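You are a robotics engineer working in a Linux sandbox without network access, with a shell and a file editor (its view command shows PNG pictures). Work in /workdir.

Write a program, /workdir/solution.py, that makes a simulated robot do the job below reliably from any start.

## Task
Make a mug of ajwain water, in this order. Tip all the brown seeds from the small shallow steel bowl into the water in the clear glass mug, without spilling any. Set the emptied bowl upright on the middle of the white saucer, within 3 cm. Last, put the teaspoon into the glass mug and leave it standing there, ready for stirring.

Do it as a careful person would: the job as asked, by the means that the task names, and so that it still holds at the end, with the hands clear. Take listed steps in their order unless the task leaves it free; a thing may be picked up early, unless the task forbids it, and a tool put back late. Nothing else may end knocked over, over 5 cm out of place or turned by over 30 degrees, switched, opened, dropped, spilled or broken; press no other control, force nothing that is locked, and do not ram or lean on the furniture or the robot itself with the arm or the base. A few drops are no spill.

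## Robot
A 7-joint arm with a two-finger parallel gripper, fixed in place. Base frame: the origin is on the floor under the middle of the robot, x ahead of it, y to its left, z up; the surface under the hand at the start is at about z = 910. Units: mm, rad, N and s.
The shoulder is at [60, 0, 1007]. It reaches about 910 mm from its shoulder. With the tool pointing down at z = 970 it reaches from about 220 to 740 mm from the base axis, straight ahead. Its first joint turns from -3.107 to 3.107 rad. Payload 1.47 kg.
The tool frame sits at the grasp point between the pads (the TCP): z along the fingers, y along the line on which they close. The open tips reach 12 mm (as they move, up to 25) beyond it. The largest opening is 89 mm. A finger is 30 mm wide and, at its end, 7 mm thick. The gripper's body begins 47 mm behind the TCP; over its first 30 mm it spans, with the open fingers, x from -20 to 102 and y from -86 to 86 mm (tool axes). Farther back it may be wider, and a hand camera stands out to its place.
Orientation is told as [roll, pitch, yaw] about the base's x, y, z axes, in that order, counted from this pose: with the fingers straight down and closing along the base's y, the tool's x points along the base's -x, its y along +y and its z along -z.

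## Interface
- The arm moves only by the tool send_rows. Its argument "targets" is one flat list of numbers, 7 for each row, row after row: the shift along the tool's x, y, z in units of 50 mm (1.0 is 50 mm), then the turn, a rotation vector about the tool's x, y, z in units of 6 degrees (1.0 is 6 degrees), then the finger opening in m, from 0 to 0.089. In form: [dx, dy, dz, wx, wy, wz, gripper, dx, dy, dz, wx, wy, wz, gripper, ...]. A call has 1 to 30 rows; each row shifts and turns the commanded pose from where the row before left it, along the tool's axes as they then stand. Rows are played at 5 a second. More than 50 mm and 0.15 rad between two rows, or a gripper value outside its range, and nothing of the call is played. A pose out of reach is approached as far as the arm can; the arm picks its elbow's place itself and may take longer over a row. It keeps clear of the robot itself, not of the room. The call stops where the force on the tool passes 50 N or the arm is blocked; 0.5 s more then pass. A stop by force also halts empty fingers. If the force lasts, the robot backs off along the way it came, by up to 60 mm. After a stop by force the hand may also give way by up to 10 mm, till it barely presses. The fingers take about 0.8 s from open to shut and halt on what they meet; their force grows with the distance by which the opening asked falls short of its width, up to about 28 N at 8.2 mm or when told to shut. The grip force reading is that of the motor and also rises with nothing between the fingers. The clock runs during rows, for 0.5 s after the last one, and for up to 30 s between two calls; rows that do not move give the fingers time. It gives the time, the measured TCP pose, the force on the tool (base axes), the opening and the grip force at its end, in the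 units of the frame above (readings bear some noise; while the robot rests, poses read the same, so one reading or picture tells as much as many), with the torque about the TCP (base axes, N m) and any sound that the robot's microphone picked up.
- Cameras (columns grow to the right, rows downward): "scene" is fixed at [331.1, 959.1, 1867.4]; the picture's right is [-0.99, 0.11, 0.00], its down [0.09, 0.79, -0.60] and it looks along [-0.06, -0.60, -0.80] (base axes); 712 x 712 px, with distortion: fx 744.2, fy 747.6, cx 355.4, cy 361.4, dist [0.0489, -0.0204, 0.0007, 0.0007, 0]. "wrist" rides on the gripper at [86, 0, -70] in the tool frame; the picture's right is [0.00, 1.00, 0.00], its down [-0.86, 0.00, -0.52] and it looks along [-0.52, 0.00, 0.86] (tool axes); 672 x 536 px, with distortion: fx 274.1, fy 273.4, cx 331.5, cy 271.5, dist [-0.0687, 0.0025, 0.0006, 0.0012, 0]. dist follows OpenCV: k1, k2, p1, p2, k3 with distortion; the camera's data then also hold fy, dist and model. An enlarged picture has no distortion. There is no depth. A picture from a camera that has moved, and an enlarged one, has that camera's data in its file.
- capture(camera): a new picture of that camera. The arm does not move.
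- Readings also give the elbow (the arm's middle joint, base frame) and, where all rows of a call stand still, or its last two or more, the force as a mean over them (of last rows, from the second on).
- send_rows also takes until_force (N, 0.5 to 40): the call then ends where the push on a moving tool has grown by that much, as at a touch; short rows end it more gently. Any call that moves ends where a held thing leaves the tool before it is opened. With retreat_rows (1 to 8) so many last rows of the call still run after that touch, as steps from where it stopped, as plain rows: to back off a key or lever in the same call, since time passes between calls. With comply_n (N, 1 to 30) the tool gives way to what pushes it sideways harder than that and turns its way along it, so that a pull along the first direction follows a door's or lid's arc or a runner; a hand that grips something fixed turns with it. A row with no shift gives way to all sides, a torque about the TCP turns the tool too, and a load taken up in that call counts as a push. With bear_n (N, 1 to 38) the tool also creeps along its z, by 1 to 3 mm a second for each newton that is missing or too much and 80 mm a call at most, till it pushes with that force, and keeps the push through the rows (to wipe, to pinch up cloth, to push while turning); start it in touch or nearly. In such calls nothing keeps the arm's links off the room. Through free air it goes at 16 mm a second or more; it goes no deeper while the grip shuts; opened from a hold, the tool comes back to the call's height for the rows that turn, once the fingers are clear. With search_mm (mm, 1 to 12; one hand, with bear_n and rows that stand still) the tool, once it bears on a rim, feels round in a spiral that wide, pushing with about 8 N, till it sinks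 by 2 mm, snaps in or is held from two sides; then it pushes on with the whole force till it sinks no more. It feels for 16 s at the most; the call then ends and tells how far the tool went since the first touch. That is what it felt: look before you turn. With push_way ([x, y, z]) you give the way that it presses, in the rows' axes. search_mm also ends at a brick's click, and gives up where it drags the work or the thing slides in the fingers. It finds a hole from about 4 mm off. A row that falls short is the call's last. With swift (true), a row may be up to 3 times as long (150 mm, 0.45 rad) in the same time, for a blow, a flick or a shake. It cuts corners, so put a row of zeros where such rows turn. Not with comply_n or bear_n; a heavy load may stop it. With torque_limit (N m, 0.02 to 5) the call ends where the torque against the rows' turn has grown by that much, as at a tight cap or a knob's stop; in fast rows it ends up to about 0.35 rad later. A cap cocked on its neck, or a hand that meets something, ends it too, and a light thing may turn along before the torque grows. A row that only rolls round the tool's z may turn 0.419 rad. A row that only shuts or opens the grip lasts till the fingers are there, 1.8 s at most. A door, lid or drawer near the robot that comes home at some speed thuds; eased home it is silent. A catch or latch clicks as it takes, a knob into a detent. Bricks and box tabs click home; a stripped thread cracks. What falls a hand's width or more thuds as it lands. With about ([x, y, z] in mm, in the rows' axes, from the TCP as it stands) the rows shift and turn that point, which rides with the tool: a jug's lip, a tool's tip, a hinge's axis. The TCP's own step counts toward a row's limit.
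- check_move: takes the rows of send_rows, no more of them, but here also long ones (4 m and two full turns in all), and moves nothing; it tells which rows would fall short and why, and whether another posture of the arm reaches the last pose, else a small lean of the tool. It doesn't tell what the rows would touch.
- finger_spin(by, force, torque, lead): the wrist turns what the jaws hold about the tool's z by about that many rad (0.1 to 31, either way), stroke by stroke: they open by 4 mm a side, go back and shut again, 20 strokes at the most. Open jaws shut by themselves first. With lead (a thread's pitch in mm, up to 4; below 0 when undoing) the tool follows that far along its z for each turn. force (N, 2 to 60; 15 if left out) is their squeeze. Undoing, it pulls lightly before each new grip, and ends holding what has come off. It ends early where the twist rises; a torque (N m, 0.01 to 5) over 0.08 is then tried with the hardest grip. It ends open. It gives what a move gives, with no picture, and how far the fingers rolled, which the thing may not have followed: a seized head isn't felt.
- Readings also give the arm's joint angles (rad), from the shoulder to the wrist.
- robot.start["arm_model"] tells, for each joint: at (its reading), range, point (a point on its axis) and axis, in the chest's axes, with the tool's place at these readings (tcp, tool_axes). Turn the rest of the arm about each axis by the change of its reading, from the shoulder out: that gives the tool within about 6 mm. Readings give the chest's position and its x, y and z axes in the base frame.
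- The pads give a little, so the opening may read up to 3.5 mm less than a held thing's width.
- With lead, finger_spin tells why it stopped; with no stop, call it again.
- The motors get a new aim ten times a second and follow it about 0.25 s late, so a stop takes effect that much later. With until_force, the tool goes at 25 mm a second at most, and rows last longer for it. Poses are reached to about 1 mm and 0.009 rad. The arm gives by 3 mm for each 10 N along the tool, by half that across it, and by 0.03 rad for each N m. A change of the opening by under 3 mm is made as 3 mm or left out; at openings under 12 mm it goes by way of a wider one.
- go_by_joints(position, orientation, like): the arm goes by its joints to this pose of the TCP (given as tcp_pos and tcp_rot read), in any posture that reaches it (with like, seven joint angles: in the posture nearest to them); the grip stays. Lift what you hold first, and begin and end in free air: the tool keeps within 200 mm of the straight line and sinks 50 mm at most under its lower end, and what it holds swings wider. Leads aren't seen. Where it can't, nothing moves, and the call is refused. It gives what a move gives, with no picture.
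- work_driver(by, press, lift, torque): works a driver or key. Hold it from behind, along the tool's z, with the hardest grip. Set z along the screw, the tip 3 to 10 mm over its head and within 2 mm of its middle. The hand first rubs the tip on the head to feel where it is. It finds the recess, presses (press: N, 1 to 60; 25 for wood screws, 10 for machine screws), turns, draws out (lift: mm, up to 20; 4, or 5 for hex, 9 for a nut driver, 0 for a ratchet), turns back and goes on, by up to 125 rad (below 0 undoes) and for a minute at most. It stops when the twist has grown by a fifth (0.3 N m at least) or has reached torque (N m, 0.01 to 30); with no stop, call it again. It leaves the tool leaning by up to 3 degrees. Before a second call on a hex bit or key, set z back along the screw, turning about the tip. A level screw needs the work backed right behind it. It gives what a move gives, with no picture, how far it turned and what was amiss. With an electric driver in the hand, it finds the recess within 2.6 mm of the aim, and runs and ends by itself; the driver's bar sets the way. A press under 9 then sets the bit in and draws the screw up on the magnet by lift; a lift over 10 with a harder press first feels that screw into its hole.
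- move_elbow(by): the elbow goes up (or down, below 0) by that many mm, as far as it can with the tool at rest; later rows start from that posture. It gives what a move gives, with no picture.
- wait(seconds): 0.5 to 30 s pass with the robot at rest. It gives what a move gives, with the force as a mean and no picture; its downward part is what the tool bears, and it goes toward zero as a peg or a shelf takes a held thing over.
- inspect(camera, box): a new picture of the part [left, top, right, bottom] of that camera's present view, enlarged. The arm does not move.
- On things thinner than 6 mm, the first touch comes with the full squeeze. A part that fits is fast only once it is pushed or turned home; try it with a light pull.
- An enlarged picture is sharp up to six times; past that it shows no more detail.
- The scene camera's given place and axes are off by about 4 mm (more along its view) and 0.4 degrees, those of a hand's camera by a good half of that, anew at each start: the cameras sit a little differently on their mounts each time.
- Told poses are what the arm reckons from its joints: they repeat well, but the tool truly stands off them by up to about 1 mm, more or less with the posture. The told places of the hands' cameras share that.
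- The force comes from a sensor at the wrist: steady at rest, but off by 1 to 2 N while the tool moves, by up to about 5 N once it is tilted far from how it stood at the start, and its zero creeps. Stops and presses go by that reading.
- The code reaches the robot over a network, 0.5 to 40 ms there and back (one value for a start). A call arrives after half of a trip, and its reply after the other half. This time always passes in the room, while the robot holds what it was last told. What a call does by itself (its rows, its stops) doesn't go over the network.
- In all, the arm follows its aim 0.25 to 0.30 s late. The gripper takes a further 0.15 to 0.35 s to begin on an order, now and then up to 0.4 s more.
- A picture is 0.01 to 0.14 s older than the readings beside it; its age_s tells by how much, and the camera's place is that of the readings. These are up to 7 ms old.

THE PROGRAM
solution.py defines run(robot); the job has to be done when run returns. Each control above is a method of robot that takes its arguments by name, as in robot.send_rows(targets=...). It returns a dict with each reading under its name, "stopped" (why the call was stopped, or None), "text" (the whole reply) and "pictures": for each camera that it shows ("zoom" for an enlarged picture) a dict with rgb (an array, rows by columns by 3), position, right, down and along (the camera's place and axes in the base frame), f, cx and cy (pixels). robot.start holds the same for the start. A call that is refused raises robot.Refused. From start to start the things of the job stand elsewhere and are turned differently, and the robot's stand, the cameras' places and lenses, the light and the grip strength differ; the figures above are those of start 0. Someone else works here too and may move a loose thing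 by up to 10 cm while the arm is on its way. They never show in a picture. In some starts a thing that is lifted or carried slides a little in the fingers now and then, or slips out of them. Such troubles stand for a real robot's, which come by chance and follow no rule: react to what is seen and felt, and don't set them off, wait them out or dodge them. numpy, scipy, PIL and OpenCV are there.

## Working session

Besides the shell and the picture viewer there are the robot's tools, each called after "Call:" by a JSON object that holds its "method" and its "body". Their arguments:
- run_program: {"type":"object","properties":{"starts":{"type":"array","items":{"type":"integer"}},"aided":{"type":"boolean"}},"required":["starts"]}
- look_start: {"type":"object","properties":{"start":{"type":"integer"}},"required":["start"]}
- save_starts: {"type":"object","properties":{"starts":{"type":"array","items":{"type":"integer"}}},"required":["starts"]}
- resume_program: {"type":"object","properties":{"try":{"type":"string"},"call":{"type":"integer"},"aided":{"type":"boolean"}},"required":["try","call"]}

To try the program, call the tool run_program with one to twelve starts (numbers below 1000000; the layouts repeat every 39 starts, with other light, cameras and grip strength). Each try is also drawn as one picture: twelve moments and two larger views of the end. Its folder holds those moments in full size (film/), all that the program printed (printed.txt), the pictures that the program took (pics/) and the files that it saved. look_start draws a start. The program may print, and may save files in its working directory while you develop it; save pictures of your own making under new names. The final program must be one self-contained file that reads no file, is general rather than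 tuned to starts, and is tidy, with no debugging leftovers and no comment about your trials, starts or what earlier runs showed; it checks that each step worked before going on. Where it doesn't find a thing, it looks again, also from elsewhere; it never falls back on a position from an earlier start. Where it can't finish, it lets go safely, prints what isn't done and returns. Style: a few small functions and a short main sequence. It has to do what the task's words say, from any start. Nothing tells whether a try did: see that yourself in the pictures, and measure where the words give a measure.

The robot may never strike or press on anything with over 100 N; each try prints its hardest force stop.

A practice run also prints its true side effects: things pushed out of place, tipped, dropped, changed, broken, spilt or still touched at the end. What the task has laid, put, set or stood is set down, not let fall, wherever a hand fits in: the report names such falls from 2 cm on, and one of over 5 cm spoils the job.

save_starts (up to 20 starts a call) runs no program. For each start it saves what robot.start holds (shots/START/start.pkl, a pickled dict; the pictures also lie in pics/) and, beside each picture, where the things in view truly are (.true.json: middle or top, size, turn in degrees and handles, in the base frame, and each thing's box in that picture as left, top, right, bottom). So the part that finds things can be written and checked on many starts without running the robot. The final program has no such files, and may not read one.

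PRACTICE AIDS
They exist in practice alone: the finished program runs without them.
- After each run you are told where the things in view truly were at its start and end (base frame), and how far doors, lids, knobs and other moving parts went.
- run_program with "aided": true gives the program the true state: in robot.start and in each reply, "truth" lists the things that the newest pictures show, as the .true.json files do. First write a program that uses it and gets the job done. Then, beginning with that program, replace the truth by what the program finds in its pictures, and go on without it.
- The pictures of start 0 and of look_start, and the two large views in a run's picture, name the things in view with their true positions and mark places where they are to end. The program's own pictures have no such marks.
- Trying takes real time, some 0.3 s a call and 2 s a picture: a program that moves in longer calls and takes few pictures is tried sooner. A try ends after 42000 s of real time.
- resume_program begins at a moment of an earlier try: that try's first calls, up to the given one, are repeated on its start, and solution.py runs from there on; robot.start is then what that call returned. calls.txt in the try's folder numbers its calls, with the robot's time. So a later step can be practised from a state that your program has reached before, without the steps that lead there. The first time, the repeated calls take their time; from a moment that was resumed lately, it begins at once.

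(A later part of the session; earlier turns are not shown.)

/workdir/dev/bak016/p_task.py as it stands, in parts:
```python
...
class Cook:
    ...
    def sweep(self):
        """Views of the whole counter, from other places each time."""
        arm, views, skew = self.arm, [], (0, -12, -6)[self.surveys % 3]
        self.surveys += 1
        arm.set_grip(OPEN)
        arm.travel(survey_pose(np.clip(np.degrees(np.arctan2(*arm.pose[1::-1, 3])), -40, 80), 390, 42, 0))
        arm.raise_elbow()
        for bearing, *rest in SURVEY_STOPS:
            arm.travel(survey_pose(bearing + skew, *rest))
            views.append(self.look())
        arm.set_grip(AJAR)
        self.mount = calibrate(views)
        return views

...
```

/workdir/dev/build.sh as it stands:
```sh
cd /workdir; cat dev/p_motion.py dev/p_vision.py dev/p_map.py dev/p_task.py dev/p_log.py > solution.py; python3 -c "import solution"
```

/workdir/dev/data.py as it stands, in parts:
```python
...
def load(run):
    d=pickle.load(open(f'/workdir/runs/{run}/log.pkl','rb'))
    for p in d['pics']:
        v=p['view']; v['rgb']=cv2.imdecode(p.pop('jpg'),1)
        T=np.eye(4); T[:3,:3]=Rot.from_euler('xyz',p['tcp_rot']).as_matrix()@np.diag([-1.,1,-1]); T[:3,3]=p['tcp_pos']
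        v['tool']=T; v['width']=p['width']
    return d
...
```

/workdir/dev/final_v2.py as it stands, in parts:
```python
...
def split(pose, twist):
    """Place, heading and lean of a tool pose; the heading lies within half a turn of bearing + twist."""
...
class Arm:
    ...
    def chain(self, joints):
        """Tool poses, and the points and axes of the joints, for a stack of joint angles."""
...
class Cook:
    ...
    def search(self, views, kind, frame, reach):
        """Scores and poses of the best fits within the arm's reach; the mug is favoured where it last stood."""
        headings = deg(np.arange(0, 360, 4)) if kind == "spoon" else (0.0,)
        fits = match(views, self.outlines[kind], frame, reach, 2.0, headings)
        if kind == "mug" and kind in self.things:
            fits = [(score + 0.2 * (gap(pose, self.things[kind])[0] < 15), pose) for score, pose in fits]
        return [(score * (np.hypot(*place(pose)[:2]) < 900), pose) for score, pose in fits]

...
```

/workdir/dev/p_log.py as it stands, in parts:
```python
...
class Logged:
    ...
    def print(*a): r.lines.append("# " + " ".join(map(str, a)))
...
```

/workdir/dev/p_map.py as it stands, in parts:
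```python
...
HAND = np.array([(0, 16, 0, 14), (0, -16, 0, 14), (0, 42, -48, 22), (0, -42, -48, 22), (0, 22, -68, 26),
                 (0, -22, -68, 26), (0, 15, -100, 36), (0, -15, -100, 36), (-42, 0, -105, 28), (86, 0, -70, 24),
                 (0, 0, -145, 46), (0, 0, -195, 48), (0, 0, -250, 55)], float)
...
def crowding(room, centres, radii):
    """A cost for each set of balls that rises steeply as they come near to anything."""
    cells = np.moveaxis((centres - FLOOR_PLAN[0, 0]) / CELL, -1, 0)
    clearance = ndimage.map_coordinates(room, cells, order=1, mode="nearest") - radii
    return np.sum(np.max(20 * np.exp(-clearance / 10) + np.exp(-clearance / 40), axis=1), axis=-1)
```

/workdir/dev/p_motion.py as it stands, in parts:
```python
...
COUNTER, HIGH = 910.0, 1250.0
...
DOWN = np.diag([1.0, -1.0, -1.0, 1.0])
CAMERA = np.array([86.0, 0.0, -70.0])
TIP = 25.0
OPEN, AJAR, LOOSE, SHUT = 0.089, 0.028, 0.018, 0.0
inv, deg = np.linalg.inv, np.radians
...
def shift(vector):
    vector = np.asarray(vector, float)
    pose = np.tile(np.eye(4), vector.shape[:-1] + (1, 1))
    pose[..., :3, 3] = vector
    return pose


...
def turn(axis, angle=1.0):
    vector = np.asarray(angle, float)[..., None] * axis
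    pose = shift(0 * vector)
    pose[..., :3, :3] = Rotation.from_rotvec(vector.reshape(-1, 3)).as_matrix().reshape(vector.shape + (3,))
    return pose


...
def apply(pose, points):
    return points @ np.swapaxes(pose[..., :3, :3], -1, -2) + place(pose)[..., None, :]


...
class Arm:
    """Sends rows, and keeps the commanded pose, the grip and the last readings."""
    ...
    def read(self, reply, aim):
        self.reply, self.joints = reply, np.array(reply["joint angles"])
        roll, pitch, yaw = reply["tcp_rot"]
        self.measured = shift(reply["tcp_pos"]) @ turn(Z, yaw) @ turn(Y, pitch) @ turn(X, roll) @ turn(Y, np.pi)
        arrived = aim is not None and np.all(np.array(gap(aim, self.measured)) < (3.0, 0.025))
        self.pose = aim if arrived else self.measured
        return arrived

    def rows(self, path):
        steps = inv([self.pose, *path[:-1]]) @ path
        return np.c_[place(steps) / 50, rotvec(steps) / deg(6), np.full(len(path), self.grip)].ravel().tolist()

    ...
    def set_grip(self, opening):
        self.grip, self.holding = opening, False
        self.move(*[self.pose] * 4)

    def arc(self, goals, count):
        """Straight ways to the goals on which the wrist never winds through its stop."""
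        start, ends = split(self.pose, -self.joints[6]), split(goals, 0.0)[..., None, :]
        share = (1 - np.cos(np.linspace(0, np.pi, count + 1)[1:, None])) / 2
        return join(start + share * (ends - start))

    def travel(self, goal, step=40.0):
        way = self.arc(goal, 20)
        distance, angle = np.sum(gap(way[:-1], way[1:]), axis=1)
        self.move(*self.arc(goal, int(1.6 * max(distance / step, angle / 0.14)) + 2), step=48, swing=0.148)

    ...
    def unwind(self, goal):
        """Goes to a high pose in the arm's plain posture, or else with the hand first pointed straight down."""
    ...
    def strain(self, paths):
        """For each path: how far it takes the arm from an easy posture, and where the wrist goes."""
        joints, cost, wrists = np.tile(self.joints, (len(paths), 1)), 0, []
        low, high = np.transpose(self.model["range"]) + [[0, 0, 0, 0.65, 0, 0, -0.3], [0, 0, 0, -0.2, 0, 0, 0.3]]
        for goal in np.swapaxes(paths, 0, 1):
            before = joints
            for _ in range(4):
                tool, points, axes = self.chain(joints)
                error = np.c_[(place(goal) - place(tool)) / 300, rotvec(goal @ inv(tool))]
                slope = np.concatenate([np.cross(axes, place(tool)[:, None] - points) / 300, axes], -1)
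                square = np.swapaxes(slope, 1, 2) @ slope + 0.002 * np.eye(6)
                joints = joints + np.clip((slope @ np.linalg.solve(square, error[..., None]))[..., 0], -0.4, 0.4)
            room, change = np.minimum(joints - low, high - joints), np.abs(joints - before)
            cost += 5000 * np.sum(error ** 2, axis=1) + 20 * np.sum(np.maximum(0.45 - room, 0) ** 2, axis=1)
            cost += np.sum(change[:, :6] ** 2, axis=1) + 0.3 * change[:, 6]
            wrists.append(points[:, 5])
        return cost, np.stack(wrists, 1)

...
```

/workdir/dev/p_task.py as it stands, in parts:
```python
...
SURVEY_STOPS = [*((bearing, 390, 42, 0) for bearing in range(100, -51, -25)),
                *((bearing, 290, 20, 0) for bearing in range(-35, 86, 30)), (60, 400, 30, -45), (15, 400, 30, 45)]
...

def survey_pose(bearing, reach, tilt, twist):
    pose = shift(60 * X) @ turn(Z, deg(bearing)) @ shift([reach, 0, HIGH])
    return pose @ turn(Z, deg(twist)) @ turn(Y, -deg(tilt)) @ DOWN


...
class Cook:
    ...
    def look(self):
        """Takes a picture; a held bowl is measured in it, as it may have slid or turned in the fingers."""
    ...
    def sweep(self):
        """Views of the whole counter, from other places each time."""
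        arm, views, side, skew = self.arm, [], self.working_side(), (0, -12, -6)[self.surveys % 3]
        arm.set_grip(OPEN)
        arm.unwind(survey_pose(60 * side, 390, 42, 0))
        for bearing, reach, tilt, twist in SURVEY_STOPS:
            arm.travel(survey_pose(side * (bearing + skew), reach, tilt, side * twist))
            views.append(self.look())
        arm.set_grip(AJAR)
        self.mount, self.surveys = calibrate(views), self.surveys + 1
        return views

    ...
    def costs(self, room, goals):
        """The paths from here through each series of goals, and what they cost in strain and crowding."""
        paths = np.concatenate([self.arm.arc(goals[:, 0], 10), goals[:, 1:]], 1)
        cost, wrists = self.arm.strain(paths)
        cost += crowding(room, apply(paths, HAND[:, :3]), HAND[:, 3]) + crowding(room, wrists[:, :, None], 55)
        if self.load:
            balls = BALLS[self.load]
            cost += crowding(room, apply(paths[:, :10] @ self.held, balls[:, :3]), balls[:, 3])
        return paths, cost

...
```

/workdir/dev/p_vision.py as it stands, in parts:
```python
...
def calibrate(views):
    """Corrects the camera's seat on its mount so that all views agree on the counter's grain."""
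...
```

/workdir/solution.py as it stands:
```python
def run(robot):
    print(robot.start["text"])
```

Call:
{"method": "resume_program", "body": {"try": "029_start109", "call": 81}}

```text
start 109: the program ran to its end; ended at 139 s after 0 calls; force stops 0; side effects: seed bowl tipped; seed bowl is still touched; picture: runs/033_start109/film.png
truly, at the start (base frame, mm): seed bowl middle [185.0, -338.0, 929.0], turned -167.0 degrees; glass mug middle [517.0, -404.0, 955.0], turned 70.0 degrees; saucer middle [557.0, -27.0, 920.0], turned 146.0 degrees; teaspoon middle [202.0, -540.0, 918.0], turned -45.0 degrees; glass mug top [512.0, -419.0, 919.0], turned 70.0 degrees
truly, at the end (base frame, mm): seed bowl middle [530.0, -301.0, 1128.0], turned -108.0 degrees; glass mug middle [517.0, -404.0, 955.0], turned 70.0 degrees; saucer middle [557.0, -27.0, 920.0], turned 146.0 degrees; teaspoon middle [202.0, -540.0, 918.0], turned -45.0 degrees; glass mug top [512.0, -419.0, 919.0], turned 70.0 degrees; grinder dial middle [731.0, -333.0, 982.0], turned to 0.0 degrees (shut 0.0, open 144.0); steel tumbler middle [686.0, -191.0, 957.0], turned -135.0 degrees; kettle switch middle [633.0, -489.0, 948.0], turned to 0.0 degrees (shut 0.0, open 14.0); grinder jar lid middle [811.0, -362.0, 1172.0], turned 70.0 degrees; kettle lid middle [722.0, -530.0, 1105.0], turned to -0.0 degrees (shut 0.0, open 82.0); grinder jar middle [819.0, -340.0, 1109.0], turned 70.0 degrees; kettle middle [699.0, -547.0, 1014.0], turned -143.0 degrees; mixer grinder middle [811.0, -362.0, 988.0], turned -110.0 degrees; kettle base middle [725.0, -528.0, 921.0], turned -143.0 degrees; kitchen scale tare button middle [769.0, -49.0, 929.0], slid to -0.0 (shut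 0.0, open 2.0)
truly, parts that move: kettle switch turns from 0 (shut) to 14 (open) degrees: 0 at the start, 0 to 0 on the way, 0 at the end; kettle lid turns from 0 (shut) to 82 (open) degrees: -0 at the start, -0 to -0 on the way, -0 at the end; grinder dial turns from 0 (shut) to 144 (open) degrees: 0 at the start, 0 to 0 on the way, 0 at the end; kitchen scale tare button slides from 0 (shut) to 2 (open) mm: -0 at the start, -0 to -0 on the way, -0 at the end
time_s: 138.6
tcp_pos: [505.3, -310.9, 1162.7]
tcp_rot: [1.414, 0.058, -1.286]
contact_force: [-0.2, 0.1, -0.2]
moment: [-0.02, 0.05, -0.02]
width: 6.8
finger_force: 27.7
joint angles: [-2.306, 1.292, 1.883, 2.208, -0.199, 0.403, -2.489]
elbow: [-89.0, -239.0, 1103.1]
joints allow a turn about the tool's z of: [6.283, -1.222]
chest position: [0.2, 0.0, 1007.0]
chest axes: [[1.0, 0.0, 0.0], [0.0, 1.0, 0.0], [0.0, 0.0, 1.0]]
hardest press of base, trunk or arm so far: 61 N
stops so far: 1
```

```bash
cd /workdir; cat dev/p_motion.py dev/p_vision.py dev/p_map.py dev/p_task.py > solution.py; cat >> solution.py <<'E'

def run(robot):
    arm = Arm(robot)
    for side in (-1, 1):
        arm.unwind(survey_pose(60 * side, 440, 26, 0))
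        print("at", arm.reply["joint angles"], arm.reply["elbow"])
        for k in (0, 0.5, 1, 1.5, 2, 3):
            stops = [survey_pose(side * b, r + 25 * k, t - 8 * k, side * w) for b, r, t, w in SURVEY_STOPS]
            try:
                r = robot.check_move(targets=arm.rows(stops))
                print(side, k, {a: b for a, b in r.items() if a != "text"} if k == 0 else "", r["text"][:700])
            except robot.Refused as e:
                print(side, k, "refused", e)
        arm.travel(survey_pose(0, 440, 26, 0))
E
```

```text
(no output)
```

Call:
{"method": "resume_program", "body": {"try": "029_start109", "call": 1}}

```text
start 109: the program ran to its end; ended at 16 s after 16 calls; force stops 0; side effects: none; picture: runs/034_start109/film.png
truly, at the start (base frame, mm): seed bowl middle [185.0, -338.0, 929.0], turned -167.0 degrees; glass mug middle [517.0, -404.0, 955.0], turned 70.0 degrees; saucer middle [557.0, -27.0, 920.0], turned 146.0 degrees; teaspoon middle [202.0, -540.0, 918.0], turned -45.0 degrees; glass mug top [512.0, -419.0, 919.0], turned 70.0 degrees
truly, at the end (base frame, mm): seed bowl middle [185.0, -338.0, 929.0], turned -167.0 degrees; glass mug middle [517.0, -404.0, 955.0], turned 70.0 degrees; saucer middle [557.0, -27.0, 920.0], turned 146.0 degrees; teaspoon middle [202.0, -540.0, 918.0], turned -45.0 degrees; glass mug top [512.0, -419.0, 919.0], turned 70.0 degrees; steel tumbler middle [686.0, -191.0, 957.0], turned -135.0 degrees; kitchen scale tare button middle [769.0, -49.0, 929.0], slid to -0.0 (shut 0.0, open 2.0)
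truly, parts that move: kitchen scale tare button slides from 0 (shut) to 2 (open) mm: -0 at the start, -0 to -0 on the way, -0 at the end
at [-1.049, -0.375, 0.002, 1.761, 0.0, 1.302, -0.003] [30.9, 50.8, 1298.9]
-1 0 {'stopped': None, 'every row is in reach': '', 'pictures': {}} every row is in reach
-1 0.5  every row is in reach
-1 1  every row is in reach
-1 1.5  every row is in reach
-1 2  every row is in reach
-1 3  every row is in reach
at [0.955, -0.374, 0.066, 1.754, 0.037, 1.309, -0.023] [24.0, -45.1, 1299.0]
1 0 {'stopped': None, 'every row is in reach': '', 'pictures': {}} every row is in reach
1 0.5  every row is in reach
1 1  every row is in reach
1 1.5  every row is in reach
1 2  every row is in reach
1 3  every row is in reach
```

```bash
cd /workdir; cat > /tmp/el.py <<'E'
import re, glob, pickle, sys, numpy as np
sys.path.insert(0, "/workdir")
import importlib.util
spec = importlib.util.spec_from_file_location("s", "/workdir/dev/final_v2.py"); s = importlib.util.module_from_spec(spec); spec.loader.exec_module(s)
for d in sorted(glob.glob("runs/027_*") + glob.glob("runs/018_*")):
    try: L = pickle.load(open(d + "/log.pkl", "rb"))
    except Exception: continue
    class R: start = L["start"]
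    arm = s.Arm(R)
    Q, W = [], []
    for l in open(d + "/log.txt"):
        m = re.search(r" q=(\[[^]]*\])", l)
        if m: Q.append(eval(m.group(1))); W.append(l.split()[1])
    tool, pts, ax = arm.chain(np.array(Q))
    i = pts[:, 3, 2].argmin(); j = pts[:, 4, 2].argmin(); k = pts[:, 5, 2].argmin()
    print(d, "elbow min", pts[i, 3].round(), W[i][:25], "| p4", pts[j, 4].round(), W[j][:20], "| p5", pts[k, 5].round())
print(np.round(L["start"]["arm_model"]["point"]), L["start"]["arm_model"]["at"], np.round(L["start"]["arm_model"]["axis"], 2), L["start"]["arm_model"]["range"])
E
python3 /tmp/el.py
```

```text
runs/018_start87 elbow min [ 257.  -15. 1229.] tip_seeds | p4 [ 530.  162. 1097.] tip_seeds | p5 [ 530.  162. 1097.]
runs/018_start88 elbow min [ 1.000e+00 -1.570e+02  1.253e+03] raise_elbow<survey | p4 [ 448.   81. 1124.] tip_seeds | p5 [ 448.   81. 1124.]
runs/018_start89 elbow min [ 267.   19. 1220.] tip_seeds | p4 [ 603.    3. 1117.] tip_seeds | p5 [ 603.    3. 1117.]
runs/018_start90 elbow min [ 159.  181. 1222.] back_along<tip_seeds | p4 [ 165.  415. 1118.] tip_seeds | p5 [ 165.  415. 1118.]
runs/018_start91 elbow min [-100.   25. 1257.] raise_elbow<survey | p4 [ 390.  312. 1115.] tip_seeds | p5 [ 390.  312. 1115.]
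runs/018_start92 elbow min [ 115.  224. 1195.] tip_seeds | p4 [ 173.  555. 1093.] tip_seeds | p5 [ 173.  555. 1093.]
runs/018_start93 elbow min [ 307.   95. 1144.] withdraw<free_hand | p4 [ 233.  533. 1112.] tip_seeds | p5 [ 233.  533. 1112.]
runs/018_start94 elbow min [ 355.   35. 1026.] tip_seeds | p4 [ 468.  364. 1073.] tip_seeds | p5 [ 468.  364. 1073.]
runs/018_start95 elbow min [ -41.  274. 1063.] travel<survey | p4 [ 584.  168. 1096.] tip_seeds | p5 [ 584.  168. 1096.]
runs/018_start96 elbow min [ 194.  123. 1243.] set_bowl | p4 [  63.  309. 1120.] tip_seeds | p5 [  63.  309. 1120.]
runs/018_start97 elbow min [ 293.    4. 1192.] tip_seeds | p4 [ 537.  235. 1090.] tip_seeds | p5 [ 537.  235. 1090.]
runs/027_start128 elbow min [ 170.  187. 1211.] tip_seeds | p4 [ 309.  491. 1103.] tip_seeds | p5 [ 309.  491. 1103.]
runs/027_start87 elbow min [ 194.  148. 1227.] back_along<tip_seeds | p4 [ 233.  396. 1120.] tip_seeds | p5 [ 233.  396. 1120.]
runs/027_start90 elbow min [ 125.  197. 1221.] travel<tip_seeds | p4 [ 165.  416. 1114.] tip_seeds | p5 [ 165.  416. 1114.]
runs/027_start93 elbow min [ 154.  204. 1203.] tip_seeds | p4 [ 235.  532. 1110.] tip_seeds | p5 [ 235.  532. 1110.]
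runs/027_start94 elbow min [ 284.  114. 1166.] pick_up<take_spoon<stand_ | p4 [ 472.  362. 1073.] tip_seeds | p5 [ 472.  362. 1073.]
runs/027_start95 elbow min [ 248.  152. 1181.] tip_seeds | p4 [ 586.  162. 1085.] tip_seeds | p5 [ 586.  162. 1085.]
[[  60.    0.    0.]
 [  60.    0.    0.]
 [ -34.   71.  268.]
 [   4.   42.  289.]
 [ 215. -118.  520.]
 [ 215. -118.  520.]
 [ 276. -163.  423.]] [-0.64734, -0.41452, -0.0007, 1.49016, -0.00035, 2.06595, 2.4932] [[ 0.    0.    1.  ]
 [ 0.6   0.8   0.  ]
 [-0.32  0.24  0.92]
 [ 0.6   0.8   0.  ]
 [ 0.7  -0.53  0.48]
 [ 0.6   0.8   0.  ]
 [ 0.   -0.   -1.  ]] [[-3.05433, 3.05433], [-2.02458, 2.05949], [-3.05433, 3.05433], [-0.05236, 3.15905], [-3.05433, 3.05433], [-1.65806, 3.10669], [-3.05433, 3.05433]]
```

```bash
cd /workdir; cat dev/p_motion.py dev/p_vision.py dev/p_map.py dev/p_task.py > solution.py; cat >> solution.py <<'E'

def run(robot):
    arm = Arm(robot)
    side = -1
    for k in (1, 0.5, 0):
        arm.unwind(survey_pose(60 * side, 440, 26, 0))
        for b, r, t, w in SURVEY_STOPS:
            goal = survey_pose(side * b, r + 25 * k, t - 8 * k, side * w)
            c = robot.check_move(targets=arm.rows(arm.arc(goal, 10)))["text"]
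            try: arm.travel(goal)
            except Trouble as e: print("TROUBLE", e)
            print(k, b, r, c[:60], np.round(arm.joints[:5], 2), np.round(arm.reply["elbow"]))
    arm.travel(survey_pose(-30, 440, 26, 0))
    print(robot.move_elbow(by=-150)["text"])
    print(robot.move_elbow(by=400)["text"])
    print(robot.move_elbow(by=400)["text"])
E
```

```text
(no output)
```

Call:
{"method": "resume_program", "body": {"try": "029_start109", "call": 1}}

```text
start 109: the program ran to its end; ended at 120 s after 91 calls; force stops 0; side effects: none; picture: runs/035_start109/film.png
truly, at the start (base frame, mm): seed bowl middle [185.0, -338.0, 929.0], turned -167.0 degrees; glass mug middle [517.0, -404.0, 955.0], turned 70.0 degrees; saucer middle [557.0, -27.0, 920.0], turned 146.0 degrees; teaspoon middle [202.0, -540.0, 918.0], turned -45.0 degrees; glass mug top [512.0, -419.0, 919.0], turned 70.0 degrees
truly, at the end (base frame, mm): seed bowl middle [185.0, -338.0, 929.0], turned -167.0 degrees; glass mug middle [517.0, -404.0, 955.0], turned 70.0 degrees; saucer middle [557.0, -27.0, 920.0], turned 146.0 degrees; teaspoon middle [202.0, -540.0, 918.0], turned -45.0 degrees; glass mug top [512.0, -419.0, 919.0], turned 70.0 degrees; steel tumbler middle [686.0, -191.0, 957.0], turned -135.0 degrees; grinder dial middle [731.0, -333.0, 982.0], turned to 0.0 degrees (shut 0.0, open 144.0); grinder jar middle [819.0, -340.0, 1109.0], turned 70.0 degrees; kettle lid middle [722.0, -530.0, 1105.0], turned to -0.0 degrees (shut 0.0, open 82.0); kettle switch middle [633.0, -489.0, 948.0], turned to 0.0 degrees (shut 0.0, open 14.0)
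truly, parts that move: grinder dial turns from 0 (shut) to 144 (open) degrees: 0 at the start, 0 to 0 on the way, 0 at the end; kitchen scale tare button slides from 0 (shut) to 2 (open) mm: -0 at the start, -0 to -0 on the way, -0 at the end; kettle lid turns from 0 (shut) to 82 (open) degrees: -0 at the start, -0 to -0 on the way, -0 at the end; kettle switch turns from 0 (shut) to 14 (open) degrees: 0 at the start, 0 to 0 on the way, 0 at the end
0 every row is in reach [-0.51 -0.36  0.33  1.69 -0.22] [  18.   43. 1299.]
0 100 390 every row is in reach [-1.63 -0.75 -0.07  2.17 -0.09] [  66.  161. 1257.]
0 75 390 every row is in reach [-1.52 -0.76  0.12  2.18  0.18] [  59.  163. 1256.]
0 50 390 every row is in reach [-1.44 -0.8   0.31  2.15  0.45] [  53.  176. 1247.]
0 25 390 every row is in reach [-1.39 -0.91  0.45  2.12  0.75] [  46.  203. 1224.]
0 0 390 every row is in reach [-1.36 -1.09  0.52  2.08  1.04] [  36.  239. 1183.]
0 -25 390 every row is in reach [-1.32 -1.28  0.46  2.06  1.3 ] [  16.  264. 1136.]
0 -50 390 every row is in reach [-1.26 -1.43  0.34  2.04  1.54] [  -9.  275. 1097.]
0 -35 290 every row is in reach [-1.41 -1.2   0.32  1.78  1.01] [  36.  254. 1160.]
0 -5 290 every row is in reach [-1.7  -1.13  0.38  1.82  0.91] [ 109.  239. 1177.]
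0 25 290 every row is in reach [-1.96 -1.04  0.41  1.84  0.78] [ 167.  202. 1198.]
0 55 290 every row is in reach [-2.22 -0.95  0.4   1.88  0.65] [ 204.  155. 1216.]
0 85 290 every row is in reach [-2.48 -0.87  0.36  1.9   0.51] [ 223.  105. 1233.]
0 60 400 every row is in reach [-2.08 -0.48  0.48  1.73  0.73] [ 127.   71. 1288.]
0 15 400 every row is in reach [-2.07 -1.24  0.6   1.71  0.93] [ 213.  216. 1144.]
time_s: 116.9
tcp_pos: [440.7, -221.2, 1250.3]
tcp_rot: [0.002, 0.454, 2.613]
contact_force: [0.1, -0.3, -0.1]
moment: [0.03, 0.01, 0.01]
width: 88.9
finger_force: 0.1
joint angles: [-3.028, -1.365, 0.319, 1.637, 1.759, 2.548, -0.817]
elbow: [337.0, 14.9, 1116.1]
out of reach, approached as far as the arm can: row 1
chest position: [0.2, -0.1, 1007.0]
chest axes: [[1.0, -0.0001, 0.0], [0.0001, 1.0, 0.0001], [0.0, -0.0001, 1.0]]
time_s: 119.2
tcp_pos: [440.7, -220.8, 1250.4]
tcp_rot: [0.0, 0.454, 2.613]
contact_force: [-0.3, 0.0, 0.3]
moment: [0.0, -0.04, 0.02]
width: 88.9
finger_force: 0.1
joint angles: [-1.236, -0.445, 0.478, 1.749, 0.305, 1.346, -0.223]
elbow: [55.0, 86.9, 1291.9]
out of reach, approached as far as the arm can: row 1
chest position: [0.2, 0.0, 1007.0]
chest axes: [[1.0, 0.0, 0.0], [0.0, 1.0, 0.0], [0.0, 0.0, 1.0]]
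time_s: 120.3
tcp_pos: [440.5, -220.2, 1250.8]
tcp_rot: [0.0, 0.454, 2.614]
contact_force: [-0.2, 0.3, 0.0]
moment: [-0.04, -0.01, 0.0]
width: 88.9
finger_force: 0.1
joint angles: [-0.906, -0.394, 0.267, 1.756, 0.154, 1.316, -0.112]
elbow: [30.0, 59.9, 1297.1]
out of reach, approached as far as the arm can: row 1
chest position: [0.2, 0.0, 1007.0]
chest axes: [[1.0, 0.0, 0.0], [0.0, 1.0, 0.0], [0.0, 0.0, 1.0]]
```

```bash
cd /workdir; grep -n "raise_elbow" -A8 dev/bak016/*.py dev/p_task0.py 2>/dev/null | head -60; grep -h "raise_elbow" runs/018_start9[45]/log.txt | cut -c1-260
```

```text
dev/bak016/p_motion.py:150:    def raise_elbow(self):
dev/bak016/p_motion.py-151-        self.read(self.robot.move_elbow(by=200), self.pose)
dev/bak016/p_motion.py-152-
dev/bak016/p_motion.py-153-    def back_along(self, path):
dev/bak016/p_motion.py-154-        """Returns to the start of a path from wherever on it the tool is."""
dev/bak016/p_motion.py-155-        distance, angle = gap(self.pose, path)
dev/bak016/p_motion.py-156-        with suppress(Trouble):
dev/bak016/p_motion.py-157-            self.move(*path[np.argmin(distance + 100 * angle)::-1], swing=0.14)
dev/bak016/p_motion.py-158-
--
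dev/bak016/p_task.py:99:        arm.raise_elbow()
dev/bak016/p_task.py-100-        for bearing, *rest in SURVEY_STOPS:
dev/bak016/p_task.py-101-            arm.travel(survey_pose(bearing + skew, *rest))
dev/bak016/p_task.py-102-            views.append(self.look())
dev/bak016/p_task.py-103-        arm.set_grip(AJAR)
dev/bak016/p_task.py-104-        self.mount = calibrate(views)
dev/bak016/p_task.py-105-        return views
dev/bak016/p_task.py-106-
dev/bak016/p_task.py-107-    def survey(self):
4 raise_elbow<survey t=8.6 p=[192.8, 366.9, 1250.2] F=[0.4, 0.0, 0.0] w=88.8 ff=0.1 q=[0.87, -0.77, 0.2, 2.17, 0.29, 1.01, -0.22] ['out of reach, approached as far as the arm can: row 1']
100 raise_elbow<survey t=163.7 p=[304.7, 304.2, 1250.2] F=[0.0, -0.2, -0.1] w=88.8 ff=0.1 q=[0.8, -0.74, 0.05, 2.17, 0.08, 0.98, -0.06] ['out of reach, approached as far as the arm can: row 1']
5 raise_elbow<survey t=10.8 p=[395.2, -198.9, 1249.9] F=[-0.7, -1.5, 0.8] w=88.8 ff=0.0 q=[-0.2, -0.76, -0.19, 2.17, -0.26, 1.01, 0.2] ['out of reach, approached as far as the arm can: row 1']
101 raise_elbow<survey t=172.3 p=[446.5, -51.5, 1249.4] F=[-0.2, -1.1, 1.4] w=88.5 ff=0.2 q=[1.76, 1.04, -2.63, 2.09, 0.96, 1.43, -0.7] ['out of reach, approached as far as the arm can: row 1']
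110 raise_elbow<survey t=188.3 p=[368.2, 237.7, 1249.6] F=[0.2, -0.4, 0.9] w=88.8 ff=0.2 q=[1.78, 1.39, -2.76, 2.05, 1.46, 2.11, -0.92] ['out of reach, approached as far as the arm can: row 1']
119 raise_elbow<survey t=202.9 p=[218.8, 356.0, 1249.6] F=[0.6, 0.6, 0.6] w=88.5 ff=0.0 q=[1.9, 1.51, -2.92, 2.05, 1.72, 2.48, -0.91] ['out of reach, approached as far as the arm can: row 1']
128 raise_elbow<survey t=214.6 p=[175.0, 373.1, 1249.1] F=[0.3, 0.8, 0.4] w=88.8 ff=0.0 q=[1.92, 1.53, -2.97, 2.05, 1.81, 2.57, -0.89] ['out of reach, approached as far as the arm can: row 1']
137 raise_elbow<survey t=226.7 p=[152.6, 378.5, 1249.9] F=[0.5, 1.0, 0.3] w=88.8 ff=0.1 q=[1.92, 1.54, -3.0, 2.06, 1.87, 2.63, -0.87] ['out of reach, approached as far as the arm can: row 1']
146 raise_elbow<survey t=238.0 p=[157.5, 376.6, 1250.8] F=[0.5, 0.7, 0.3] w=88.5 ff=0.1 q=[1.92, 1.54, -3.0, 2.06, 1.86, 2.61, -0.88] ['out of reach, approached as far as the arm can: row 1']
155 raise_elbow<survey t=249.5 p=[163.7, 376.1, 1249.5] F=[0.4, 1.1, 0.2] w=88.5 ff=0.1 q=[1.92, 1.53, -2.98, 2.05, 1.84, 2.6, -0.88] ['out of reach, approached as far as the arm can: row 1']
164 raise_elbow<survey t=261.5 p=[151.9, 379.6, 1249.5] F=[0.5, 1.1, 0.4] w=88.8 ff=0.1 q=[1.91, 1.54, -3.0, 2.05, 1.87, 2.63, -0.87] ['out of reach, approached as far as the arm can: row 1']
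```

```bash
cd /workdir; head -50 runs/035_start109/printed.txt; cat > /tmp/pole.py <<'E'
from PIL import Image
import glob
fs = [f"shots/{i}/pics/000_scene.png" for i in range(20)]
import os
fs = [f if os.path.exists(f) else glob.glob(f"shots/{i}/**/*scene*.png", recursive=True)[0] for i, f in enumerate(fs)]
m = Image.new("RGB", (5*300, 4*300))
for i, f in enumerate(fs): m.paste(Image.open(f).resize((300, 300)), (i % 5 * 300, i // 5 * 300))
m.save("/tmp/m.png")
E
python3 /tmp/pole.py
```

```text
1 100 390 every row is in reach [-1.46 -0.58 -0.18  1.98 -0.17] [  38.  115. 1281.]
1 75 390 every row is in reach [-1.24 -0.56 -0.04  1.98 -0.04] [  22.  106. 1283.]
1 50 390 every row is in reach [-1.03 -0.57  0.1   1.98  0.09] [   6.  101. 1282.]
1 25 390 every row is in reach [-0.82 -0.59  0.24  1.97  0.23] [ -13.   95. 1279.]
1 0 390 every row is in reach [-0.59 -0.62  0.36  1.96  0.36] [ -38.   88. 1274.]
1 -25 390 every row is in reach [-0.3  -0.65  0.42  1.96  0.45] [ -67.   61. 1269.]
1 -50 390 every row is in reach [-0.09 -0.72  0.52  1.94  0.6 ] [ -97.   40. 1257.]
1 -35 290 every row is in reach [-0.2  -0.63  0.4   1.74  0.33] [ -67.   46. 1272.]
1 -5 290 every row is in reach [-0.41 -0.57  0.26  1.76  0.2 ] [ -42.   58. 1281.]
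1 25 290 every row is in reach [-0.58 -0.54  0.08  1.76  0.06] [ -27.   62. 1285.]
1 55 290 every row is in reach [-0.8  -0.55 -0.09  1.76 -0.06] [ -18.   73. 1285.]
1 85 290 every row is in reach [-0.98 -0.58 -0.26  1.76 -0.2 ] [ -17.   90. 1280.]
1 60 400 every row is in reach [-0.57 -0.3  -0.49  1.58  0.13] [  11.    2. 1301.]
1 15 400 every row is in reach [-0.62 -0.28  0.41  1.59 -0.18] [  44.   38. 1302.]
0.5 100 390 every row is in reach [-1.59 -0.66 -0.09  2.08 -0.11] [  59.  139. 1270.]
0.5 75 390 every row is in reach [-1.43 -0.66  0.07  2.08  0.09] [  45.  138. 1270.]
0.5 50 390 every row is in reach [-1.23 -0.68  0.21  2.08  0.26] [  23.  140. 1267.]
0.5 25 390 every row is in reach [-0.99 -0.71  0.32  2.07  0.39] [ -11.  138. 1261.]
0.5 0 390 every row is in reach [-0.36 -0.68  0.21  2.08  0.25] [ -72.   61. 1267.]
0.5 -25 390 every row is in reach [-0.12 -0.71  0.32  2.06  0.39] [ -90.   35. 1261.]
0.5 -50 390 every row is in reach [ 0.11 -0.77  0.41  2.06  0.55] [-110.    2. 1251.]
0.5 -35 290 every row is in reach [-0.02 -0.7   0.28  1.84  0.29] [ -90.   17. 1264.]
0.5 -5 290 every row is in reach [-0.24 -0.65  0.16  1.85  0.15] [ -72.   40. 1271.]
0.5 25 290 every row is in reach [-0.43 -0.64 -0.    1.85  0.  ] [ -61.   55. 1273.]
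0.5 55 290 every row is in reach [-0.63 -0.65 -0.16  1.85 -0.14] [ -55.   74. 1271.]
0.5 85 290 every row is in reach [-0.86 -0.69 -0.29  1.84 -0.29] [ -47.  102. 1265.]
0.5 60 400 every row is in reach [-0.3  -0.46 -0.64  1.69  0.01] [ -39.   -3. 1288.]
0.5 15 400 every row is in reach [-0.51 -0.36  0.33  1.69 -0.22] [  18.   43. 1299.]
0 100 390 every row is in reach [-1.63 -0.75 -0.07  2.17 -0.09] [  66.  161. 1257.]
0 75 390 every row is in reach [-1.52 -0.76  0.12  2.18  0.18] [  59.  163. 1256.]
0 50 390 every row is in reach [-1.44 -0.8   0.31  2.15  0.45] [  53.  176. 1247.]
0 25 390 every row is in reach [-1.39 -0.91  0.45  2.12  0.75] [  46.  203. 1224.]
0 0 390 every row is in reach [-1.36 -1.09  0.52  2.08  1.04] [  36.  239. 1183.]
0 -25 390 every row is in reach [-1.32 -1.28  0.46  2.06  1.3 ] [  16.  264. 1136.]
0 -50 390 every row is in reach [-1.26 -1.43  0.34  2.04  1.54] [  -9.  275. 1097.]
0 -35 290 every row is in reach [-1.41 -1.2   0.32  1.78  1.01] [  36.  254. 1160.]
0 -5 290 every row is in reach [-1.7  -1.13  0.38  1.82  0.91] [ 109.  239. 1177.]
0 25 290 every row is in reach [-1.96 -1.04  0.41  1.84  0.78] [ 167.  202. 1198.]
0 55 290 every row is in reach [-2.22 -0.95  0.4   1.88  0.65] [ 204.  155. 1216.]
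0 85 290 every row is in reach [-2.48 -0.87  0.36  1.9   0.51] [ 223.  105. 1233.]
0 60 400 every row is in reach [-2.08 -0.48  0.48  1.73  0.73] [ 127.   71. 1288.]
0 15 400 every row is in reach [-2.07 -1.24  0.6   1.71  0.93] [ 213.  216. 1144.]
time_s: 116.9
tcp_pos: [440.7, -221.2, 1250.3]
tcp_rot: [0.002, 0.454, 2.613]
contact_force: [0.1, -0.3, -0.1]
moment: [0.03, 0.01, 0.01]
width: 88.9
finger_force: 0.1
joint angles: [-3.028, -1.365, 0.319, 1.637, 1.759, 2.548, -0.817]
```

View /tmp/m.png

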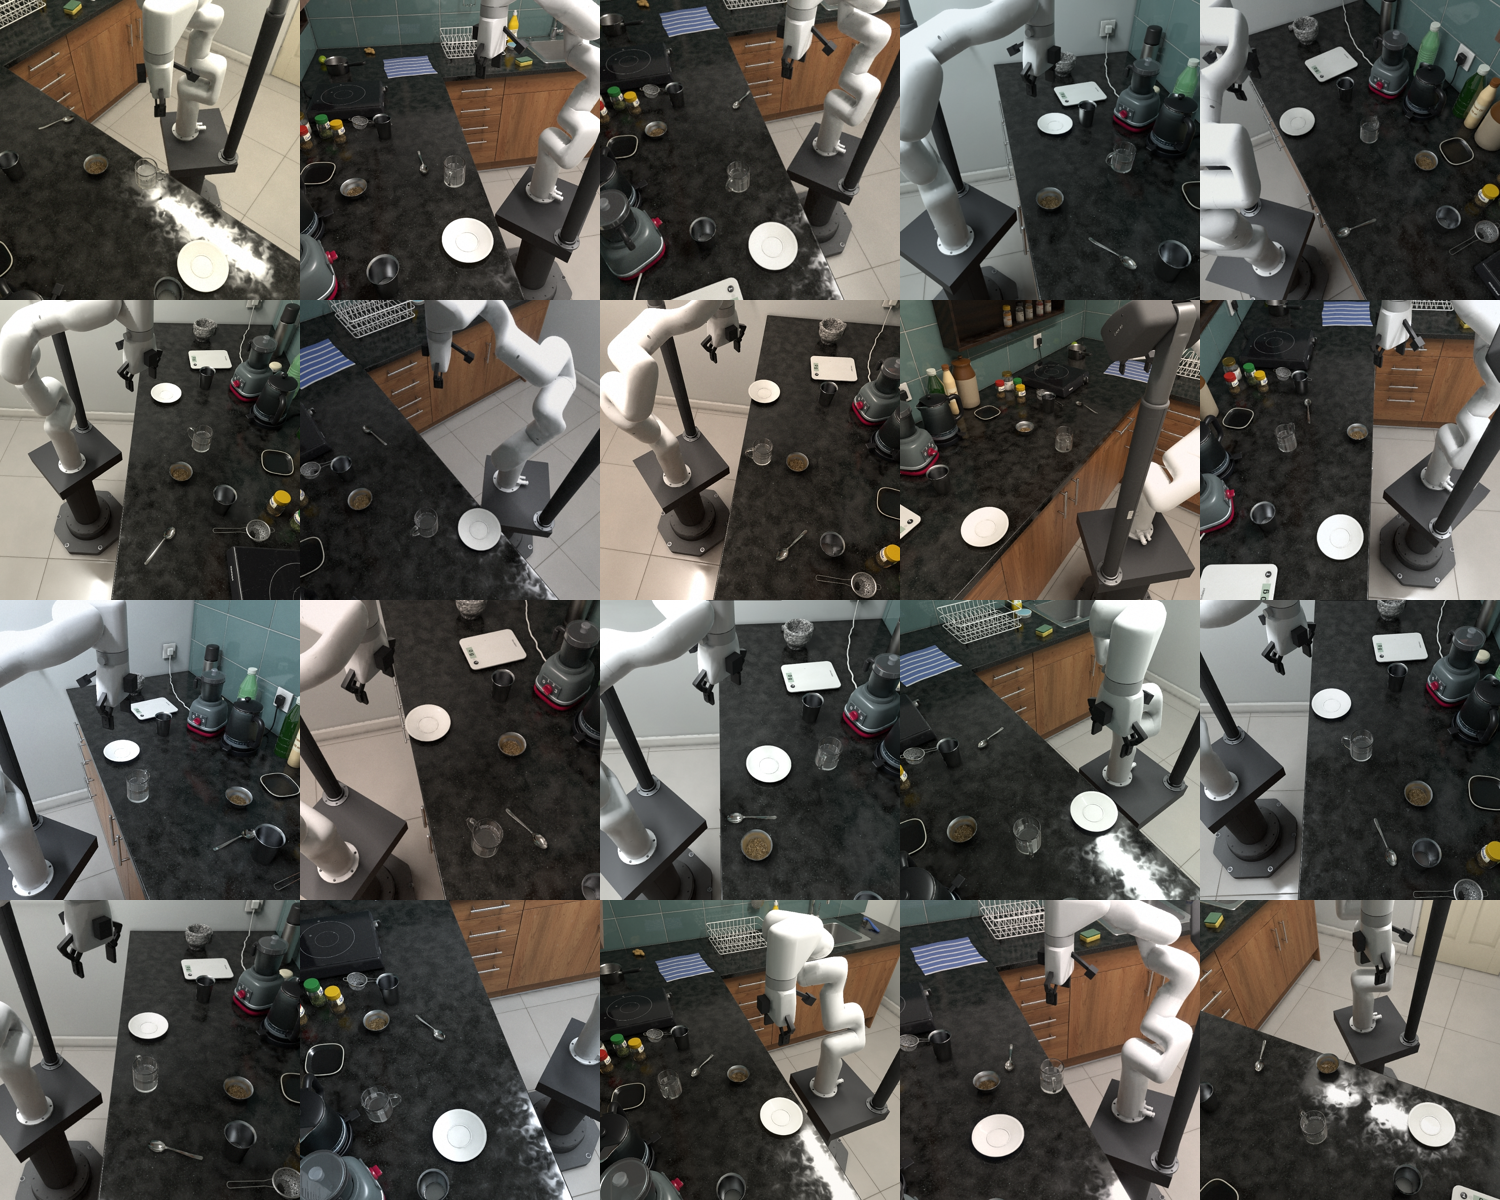

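```bash
cd /workdir; python3 - <<'E'
import re
p = "dev/p_motion.py"; s = open(p).read()
s = s.replace('''        """For each path: how far it takes the arm from an easy posture, and where the wrist goes."""
        joints, cost, wrists = np.tile(self.joints, (len(paths), 1)), 0, []''', '''        """For each path: how far it takes the arm from an easy posture, and where the forearm goes."""
        joints, cost, forearms = np.tile(self.joints, (len(paths), 1)), 0, []''')
s = s.replace('''            wrists.append(points[:, 5])
        return cost, np.stack(wrists, 1)''', '''            forearms.append(points[:, 5, None] - FOREARM[:, None] * axes[:, 4, None])
        return cost, np.stack(forearms, 1)''')
s = s.replace('''TIP = 25.0
''', '''TIP, FOREARM = 25.0, np.array([0.0, 170, 340])
''')
open(p, "w").write(s)
p = "dev/p_task.py"; s = open(p).read()
s = s.replace('''        cost, wrists = self.arm.strain(paths)
        cost += crowding(room, apply(paths, HAND[:, :3]), HAND[:, 3]) + crowding(room, wrists[:, :, None], 55)''',
'''        cost, forearms = self.arm.strain(paths)
        cost += crowding(room, apply(paths, HAND[:, :3]), HAND[:, 3]) + crowding(room, forearms, 55)''')
s = s.replace('''def survey_pose(bearing, reach, tilt, twist):
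    pose = shift(60 * X) @ turn(Z, deg(bearing)) @ shift([reach, 0, HIGH])
    return pose @ turn(Z, deg(twist)) @ turn(Y, -deg(tilt)) @ DOWN
''', '''def survey_pose(side, bearing, reach, tilt, twist):
    """To the right the wrist stays further out, which keeps the elbow off the mast on the robot's stand."""
    if side < 0:
        bearing, reach, tilt, twist = -bearing, reach + 25, tilt - 8, -twist
    pose = shift(60 * X) @ turn(Z, deg(bearing)) @ shift([reach, 0, HIGH])
    return pose @ turn(Z, deg(twist)) @ turn(Y, -deg(tilt)) @ DOWN
''')
s = s.replace('''        arm.set_grip(OPEN)
        arm.unwind(survey_pose(60 * side, 390, 42, 0))
        for bearing, reach, tilt, twist in SURVEY_STOPS:
            arm.travel(survey_pose(side * (bearing + skew), reach, tilt, side * twist))
            views.append(self.look())
        arm.set_grip(AJAR)
        self.mount, self.surveys = calibrate(views), self.surveys + 1
''', '''        self.surveys += 1
        arm.set_grip(OPEN)
        arm.unwind(survey_pose(side, 60, 390, 42, 0))
        for bearing, *rest in SURVEY_STOPS:
            with suppress(Trouble):
                arm.travel(survey_pose(side, bearing + skew, *rest))
            views.append(self.look())
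        arm.set_grip(AJAR)
        self.mount = calibrate(views)
''')
open(p, "w").write(s)
E
sh dev/build.sh
```

```text
(no output)
```

Call:
{"method": "run_program", "body": {"starts": [109,70,148]}}

```text
start 109: the program ran to its end; ended at 180 s after 101 calls; force stops 0; side effects: none; picture: runs/036_start109/film.png
truly, at the start (base frame, mm): seed bowl middle [185.0, -338.0, 929.0], turned -167.0 degrees; glass mug middle [517.0, -404.0, 955.0], turned 70.0 degrees; saucer middle [557.0, -27.0, 920.0], turned 146.0 degrees; teaspoon middle [202.0, -540.0, 918.0], turned -45.0 degrees; glass mug top [512.0, -419.0, 919.0], turned 70.0 degrees
truly, at the end (base frame, mm): seed bowl middle [555.0, -23.0, 936.0], turned 12.0 degrees; glass mug middle [517.0, -404.0, 955.0], turned 70.0 degrees; saucer middle [557.0, -27.0, 920.0], turned 146.0 degrees; teaspoon middle [527.0, -415.0, 978.0], turned -178.0 degrees; glass mug top [512.0, -419.0, 919.0], turned 70.0 degrees; steel tumbler middle [686.0, -191.0, 957.0], turned -135.0 degrees; grinder dial middle [731.0, -333.0, 982.0], turned to 0.0 degrees (shut 0.0, open 144.0)
truly, parts that move: grinder dial turns from 0 (shut) to 144 (open) degrees: 0 at the start, 0 to 0 on the way, 0 at the end; kitchen scale tare button slides from 0 (shut) to 2 (open) mm: -0 at the start, -0 to -0 on the way, -0 at the end; kettle switch turns from 0 (shut) to 14 (open) degrees: 0 at the start, 0 to 0 on the way, 0 at the end; kettle lid turns from 0 (shut) to 82 (open) degrees: -0 at the start, -0 to -0 on the way, -0 at the end; top drawer slides from 0 (shut) to 475 (open) mm: 0 at the start, 0 to 0 on the way, 0 at the end; narrow unit drawer slides from 0 (shut) to 475 (open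) mm: 0 at the start, 0 to 0 on the way, 0 at the end

start 70: the program ran to its end; ended at 174 s after 100 calls; force stops 0; side effects: none; picture: runs/036_start70/film.png
truly, at the start (base frame, mm): seed bowl middle [185.0, -338.0, 929.0], turned -167.0 degrees; glass mug middle [517.0, -404.0, 955.0], turned 70.0 degrees; saucer middle [557.0, -27.0, 920.0], turned 146.0 degrees; teaspoon middle [202.0, -540.0, 918.0], turned -45.0 degrees
truly, at the end (base frame, mm): seed bowl middle [559.0, -26.0, 936.0], turned 161.0 degrees; glass mug middle [517.0, -404.0, 955.0], turned 70.0 degrees; saucer middle [557.0, -27.0, 920.0], turned 146.0 degrees; teaspoon middle [527.0, -418.0, 978.0], turned 177.0 degrees; steel tumbler middle [686.0, -191.0, 957.0], turned -135.0 degrees; grinder dial middle [731.0, -333.0, 982.0], turned to 0.0 degrees (shut 0.0, open 144.0)
truly, parts that move: grinder dial turns from 0 (shut) to 144 (open) degrees: 0 at the start, 0 to 0 on the way, 0 at the end; kitchen scale tare button slides from 0 (shut) to 2 (open) mm: -0 at the start, -0 to -0 on the way, -0 at the end; kettle switch turns from 0 (shut) to 14 (open) degrees: 0 at the start, 0 to 0 on the way, 0 at the end; kettle lid turns from 0 (shut) to 82 (open) degrees: -0 at the start, -0 to -0 on the way, -0 at the end

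start 148: the program ran to its end; ended at 184 s after 101 calls; force stops 0; side effects: none; picture: runs/036_start148/film.png
truly, at the start (base frame, mm): seed bowl middle [185.0, -338.0, 929.0], turned -167.0 degrees; glass mug middle [517.0, -405.0, 955.0], turned 70.0 degrees; saucer middle [557.0, -27.0, 920.0], turned 146.0 degrees; teaspoon middle [202.0, -540.0, 918.0], turned -45.0 degrees; glass mug top [512.0, -419.0, 919.0], turned 70.0 degrees; steel tumbler middle [686.0, -191.0, 957.0], turned -135.0 degrees
truly, at the end (base frame, mm): seed bowl middle [556.0, -26.0, 936.0], turned -1.0 degrees; glass mug middle [517.0, -405.0, 955.0], turned 70.0 degrees; saucer middle [557.0, -27.0, 920.0], turned 146.0 degrees; teaspoon middle [527.0, -419.0, 978.0], turned -177.0 degrees; steel tumbler middle [686.0, -191.0, 957.0], turned -135.0 degrees
truly, parts that move: grinder dial turns from 0 (shut) to 144 (open) degrees: 0 at the start, 0 to 0 on the way, 0 at the end; kitchen scale tare button slides from 0 (shut) to 2 (open) mm: -0 at the start, -0 to -0 on the way, -0 at the end; kettle switch turns from 0 (shut) to 14 (open) degrees: 0 at the start, 0 to 0 on the way, 0 at the end; kettle lid turns from 0 (shut) to 82 (open) degrees: -0 at the start, -0 to -0 on the way, -0 at the end
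```

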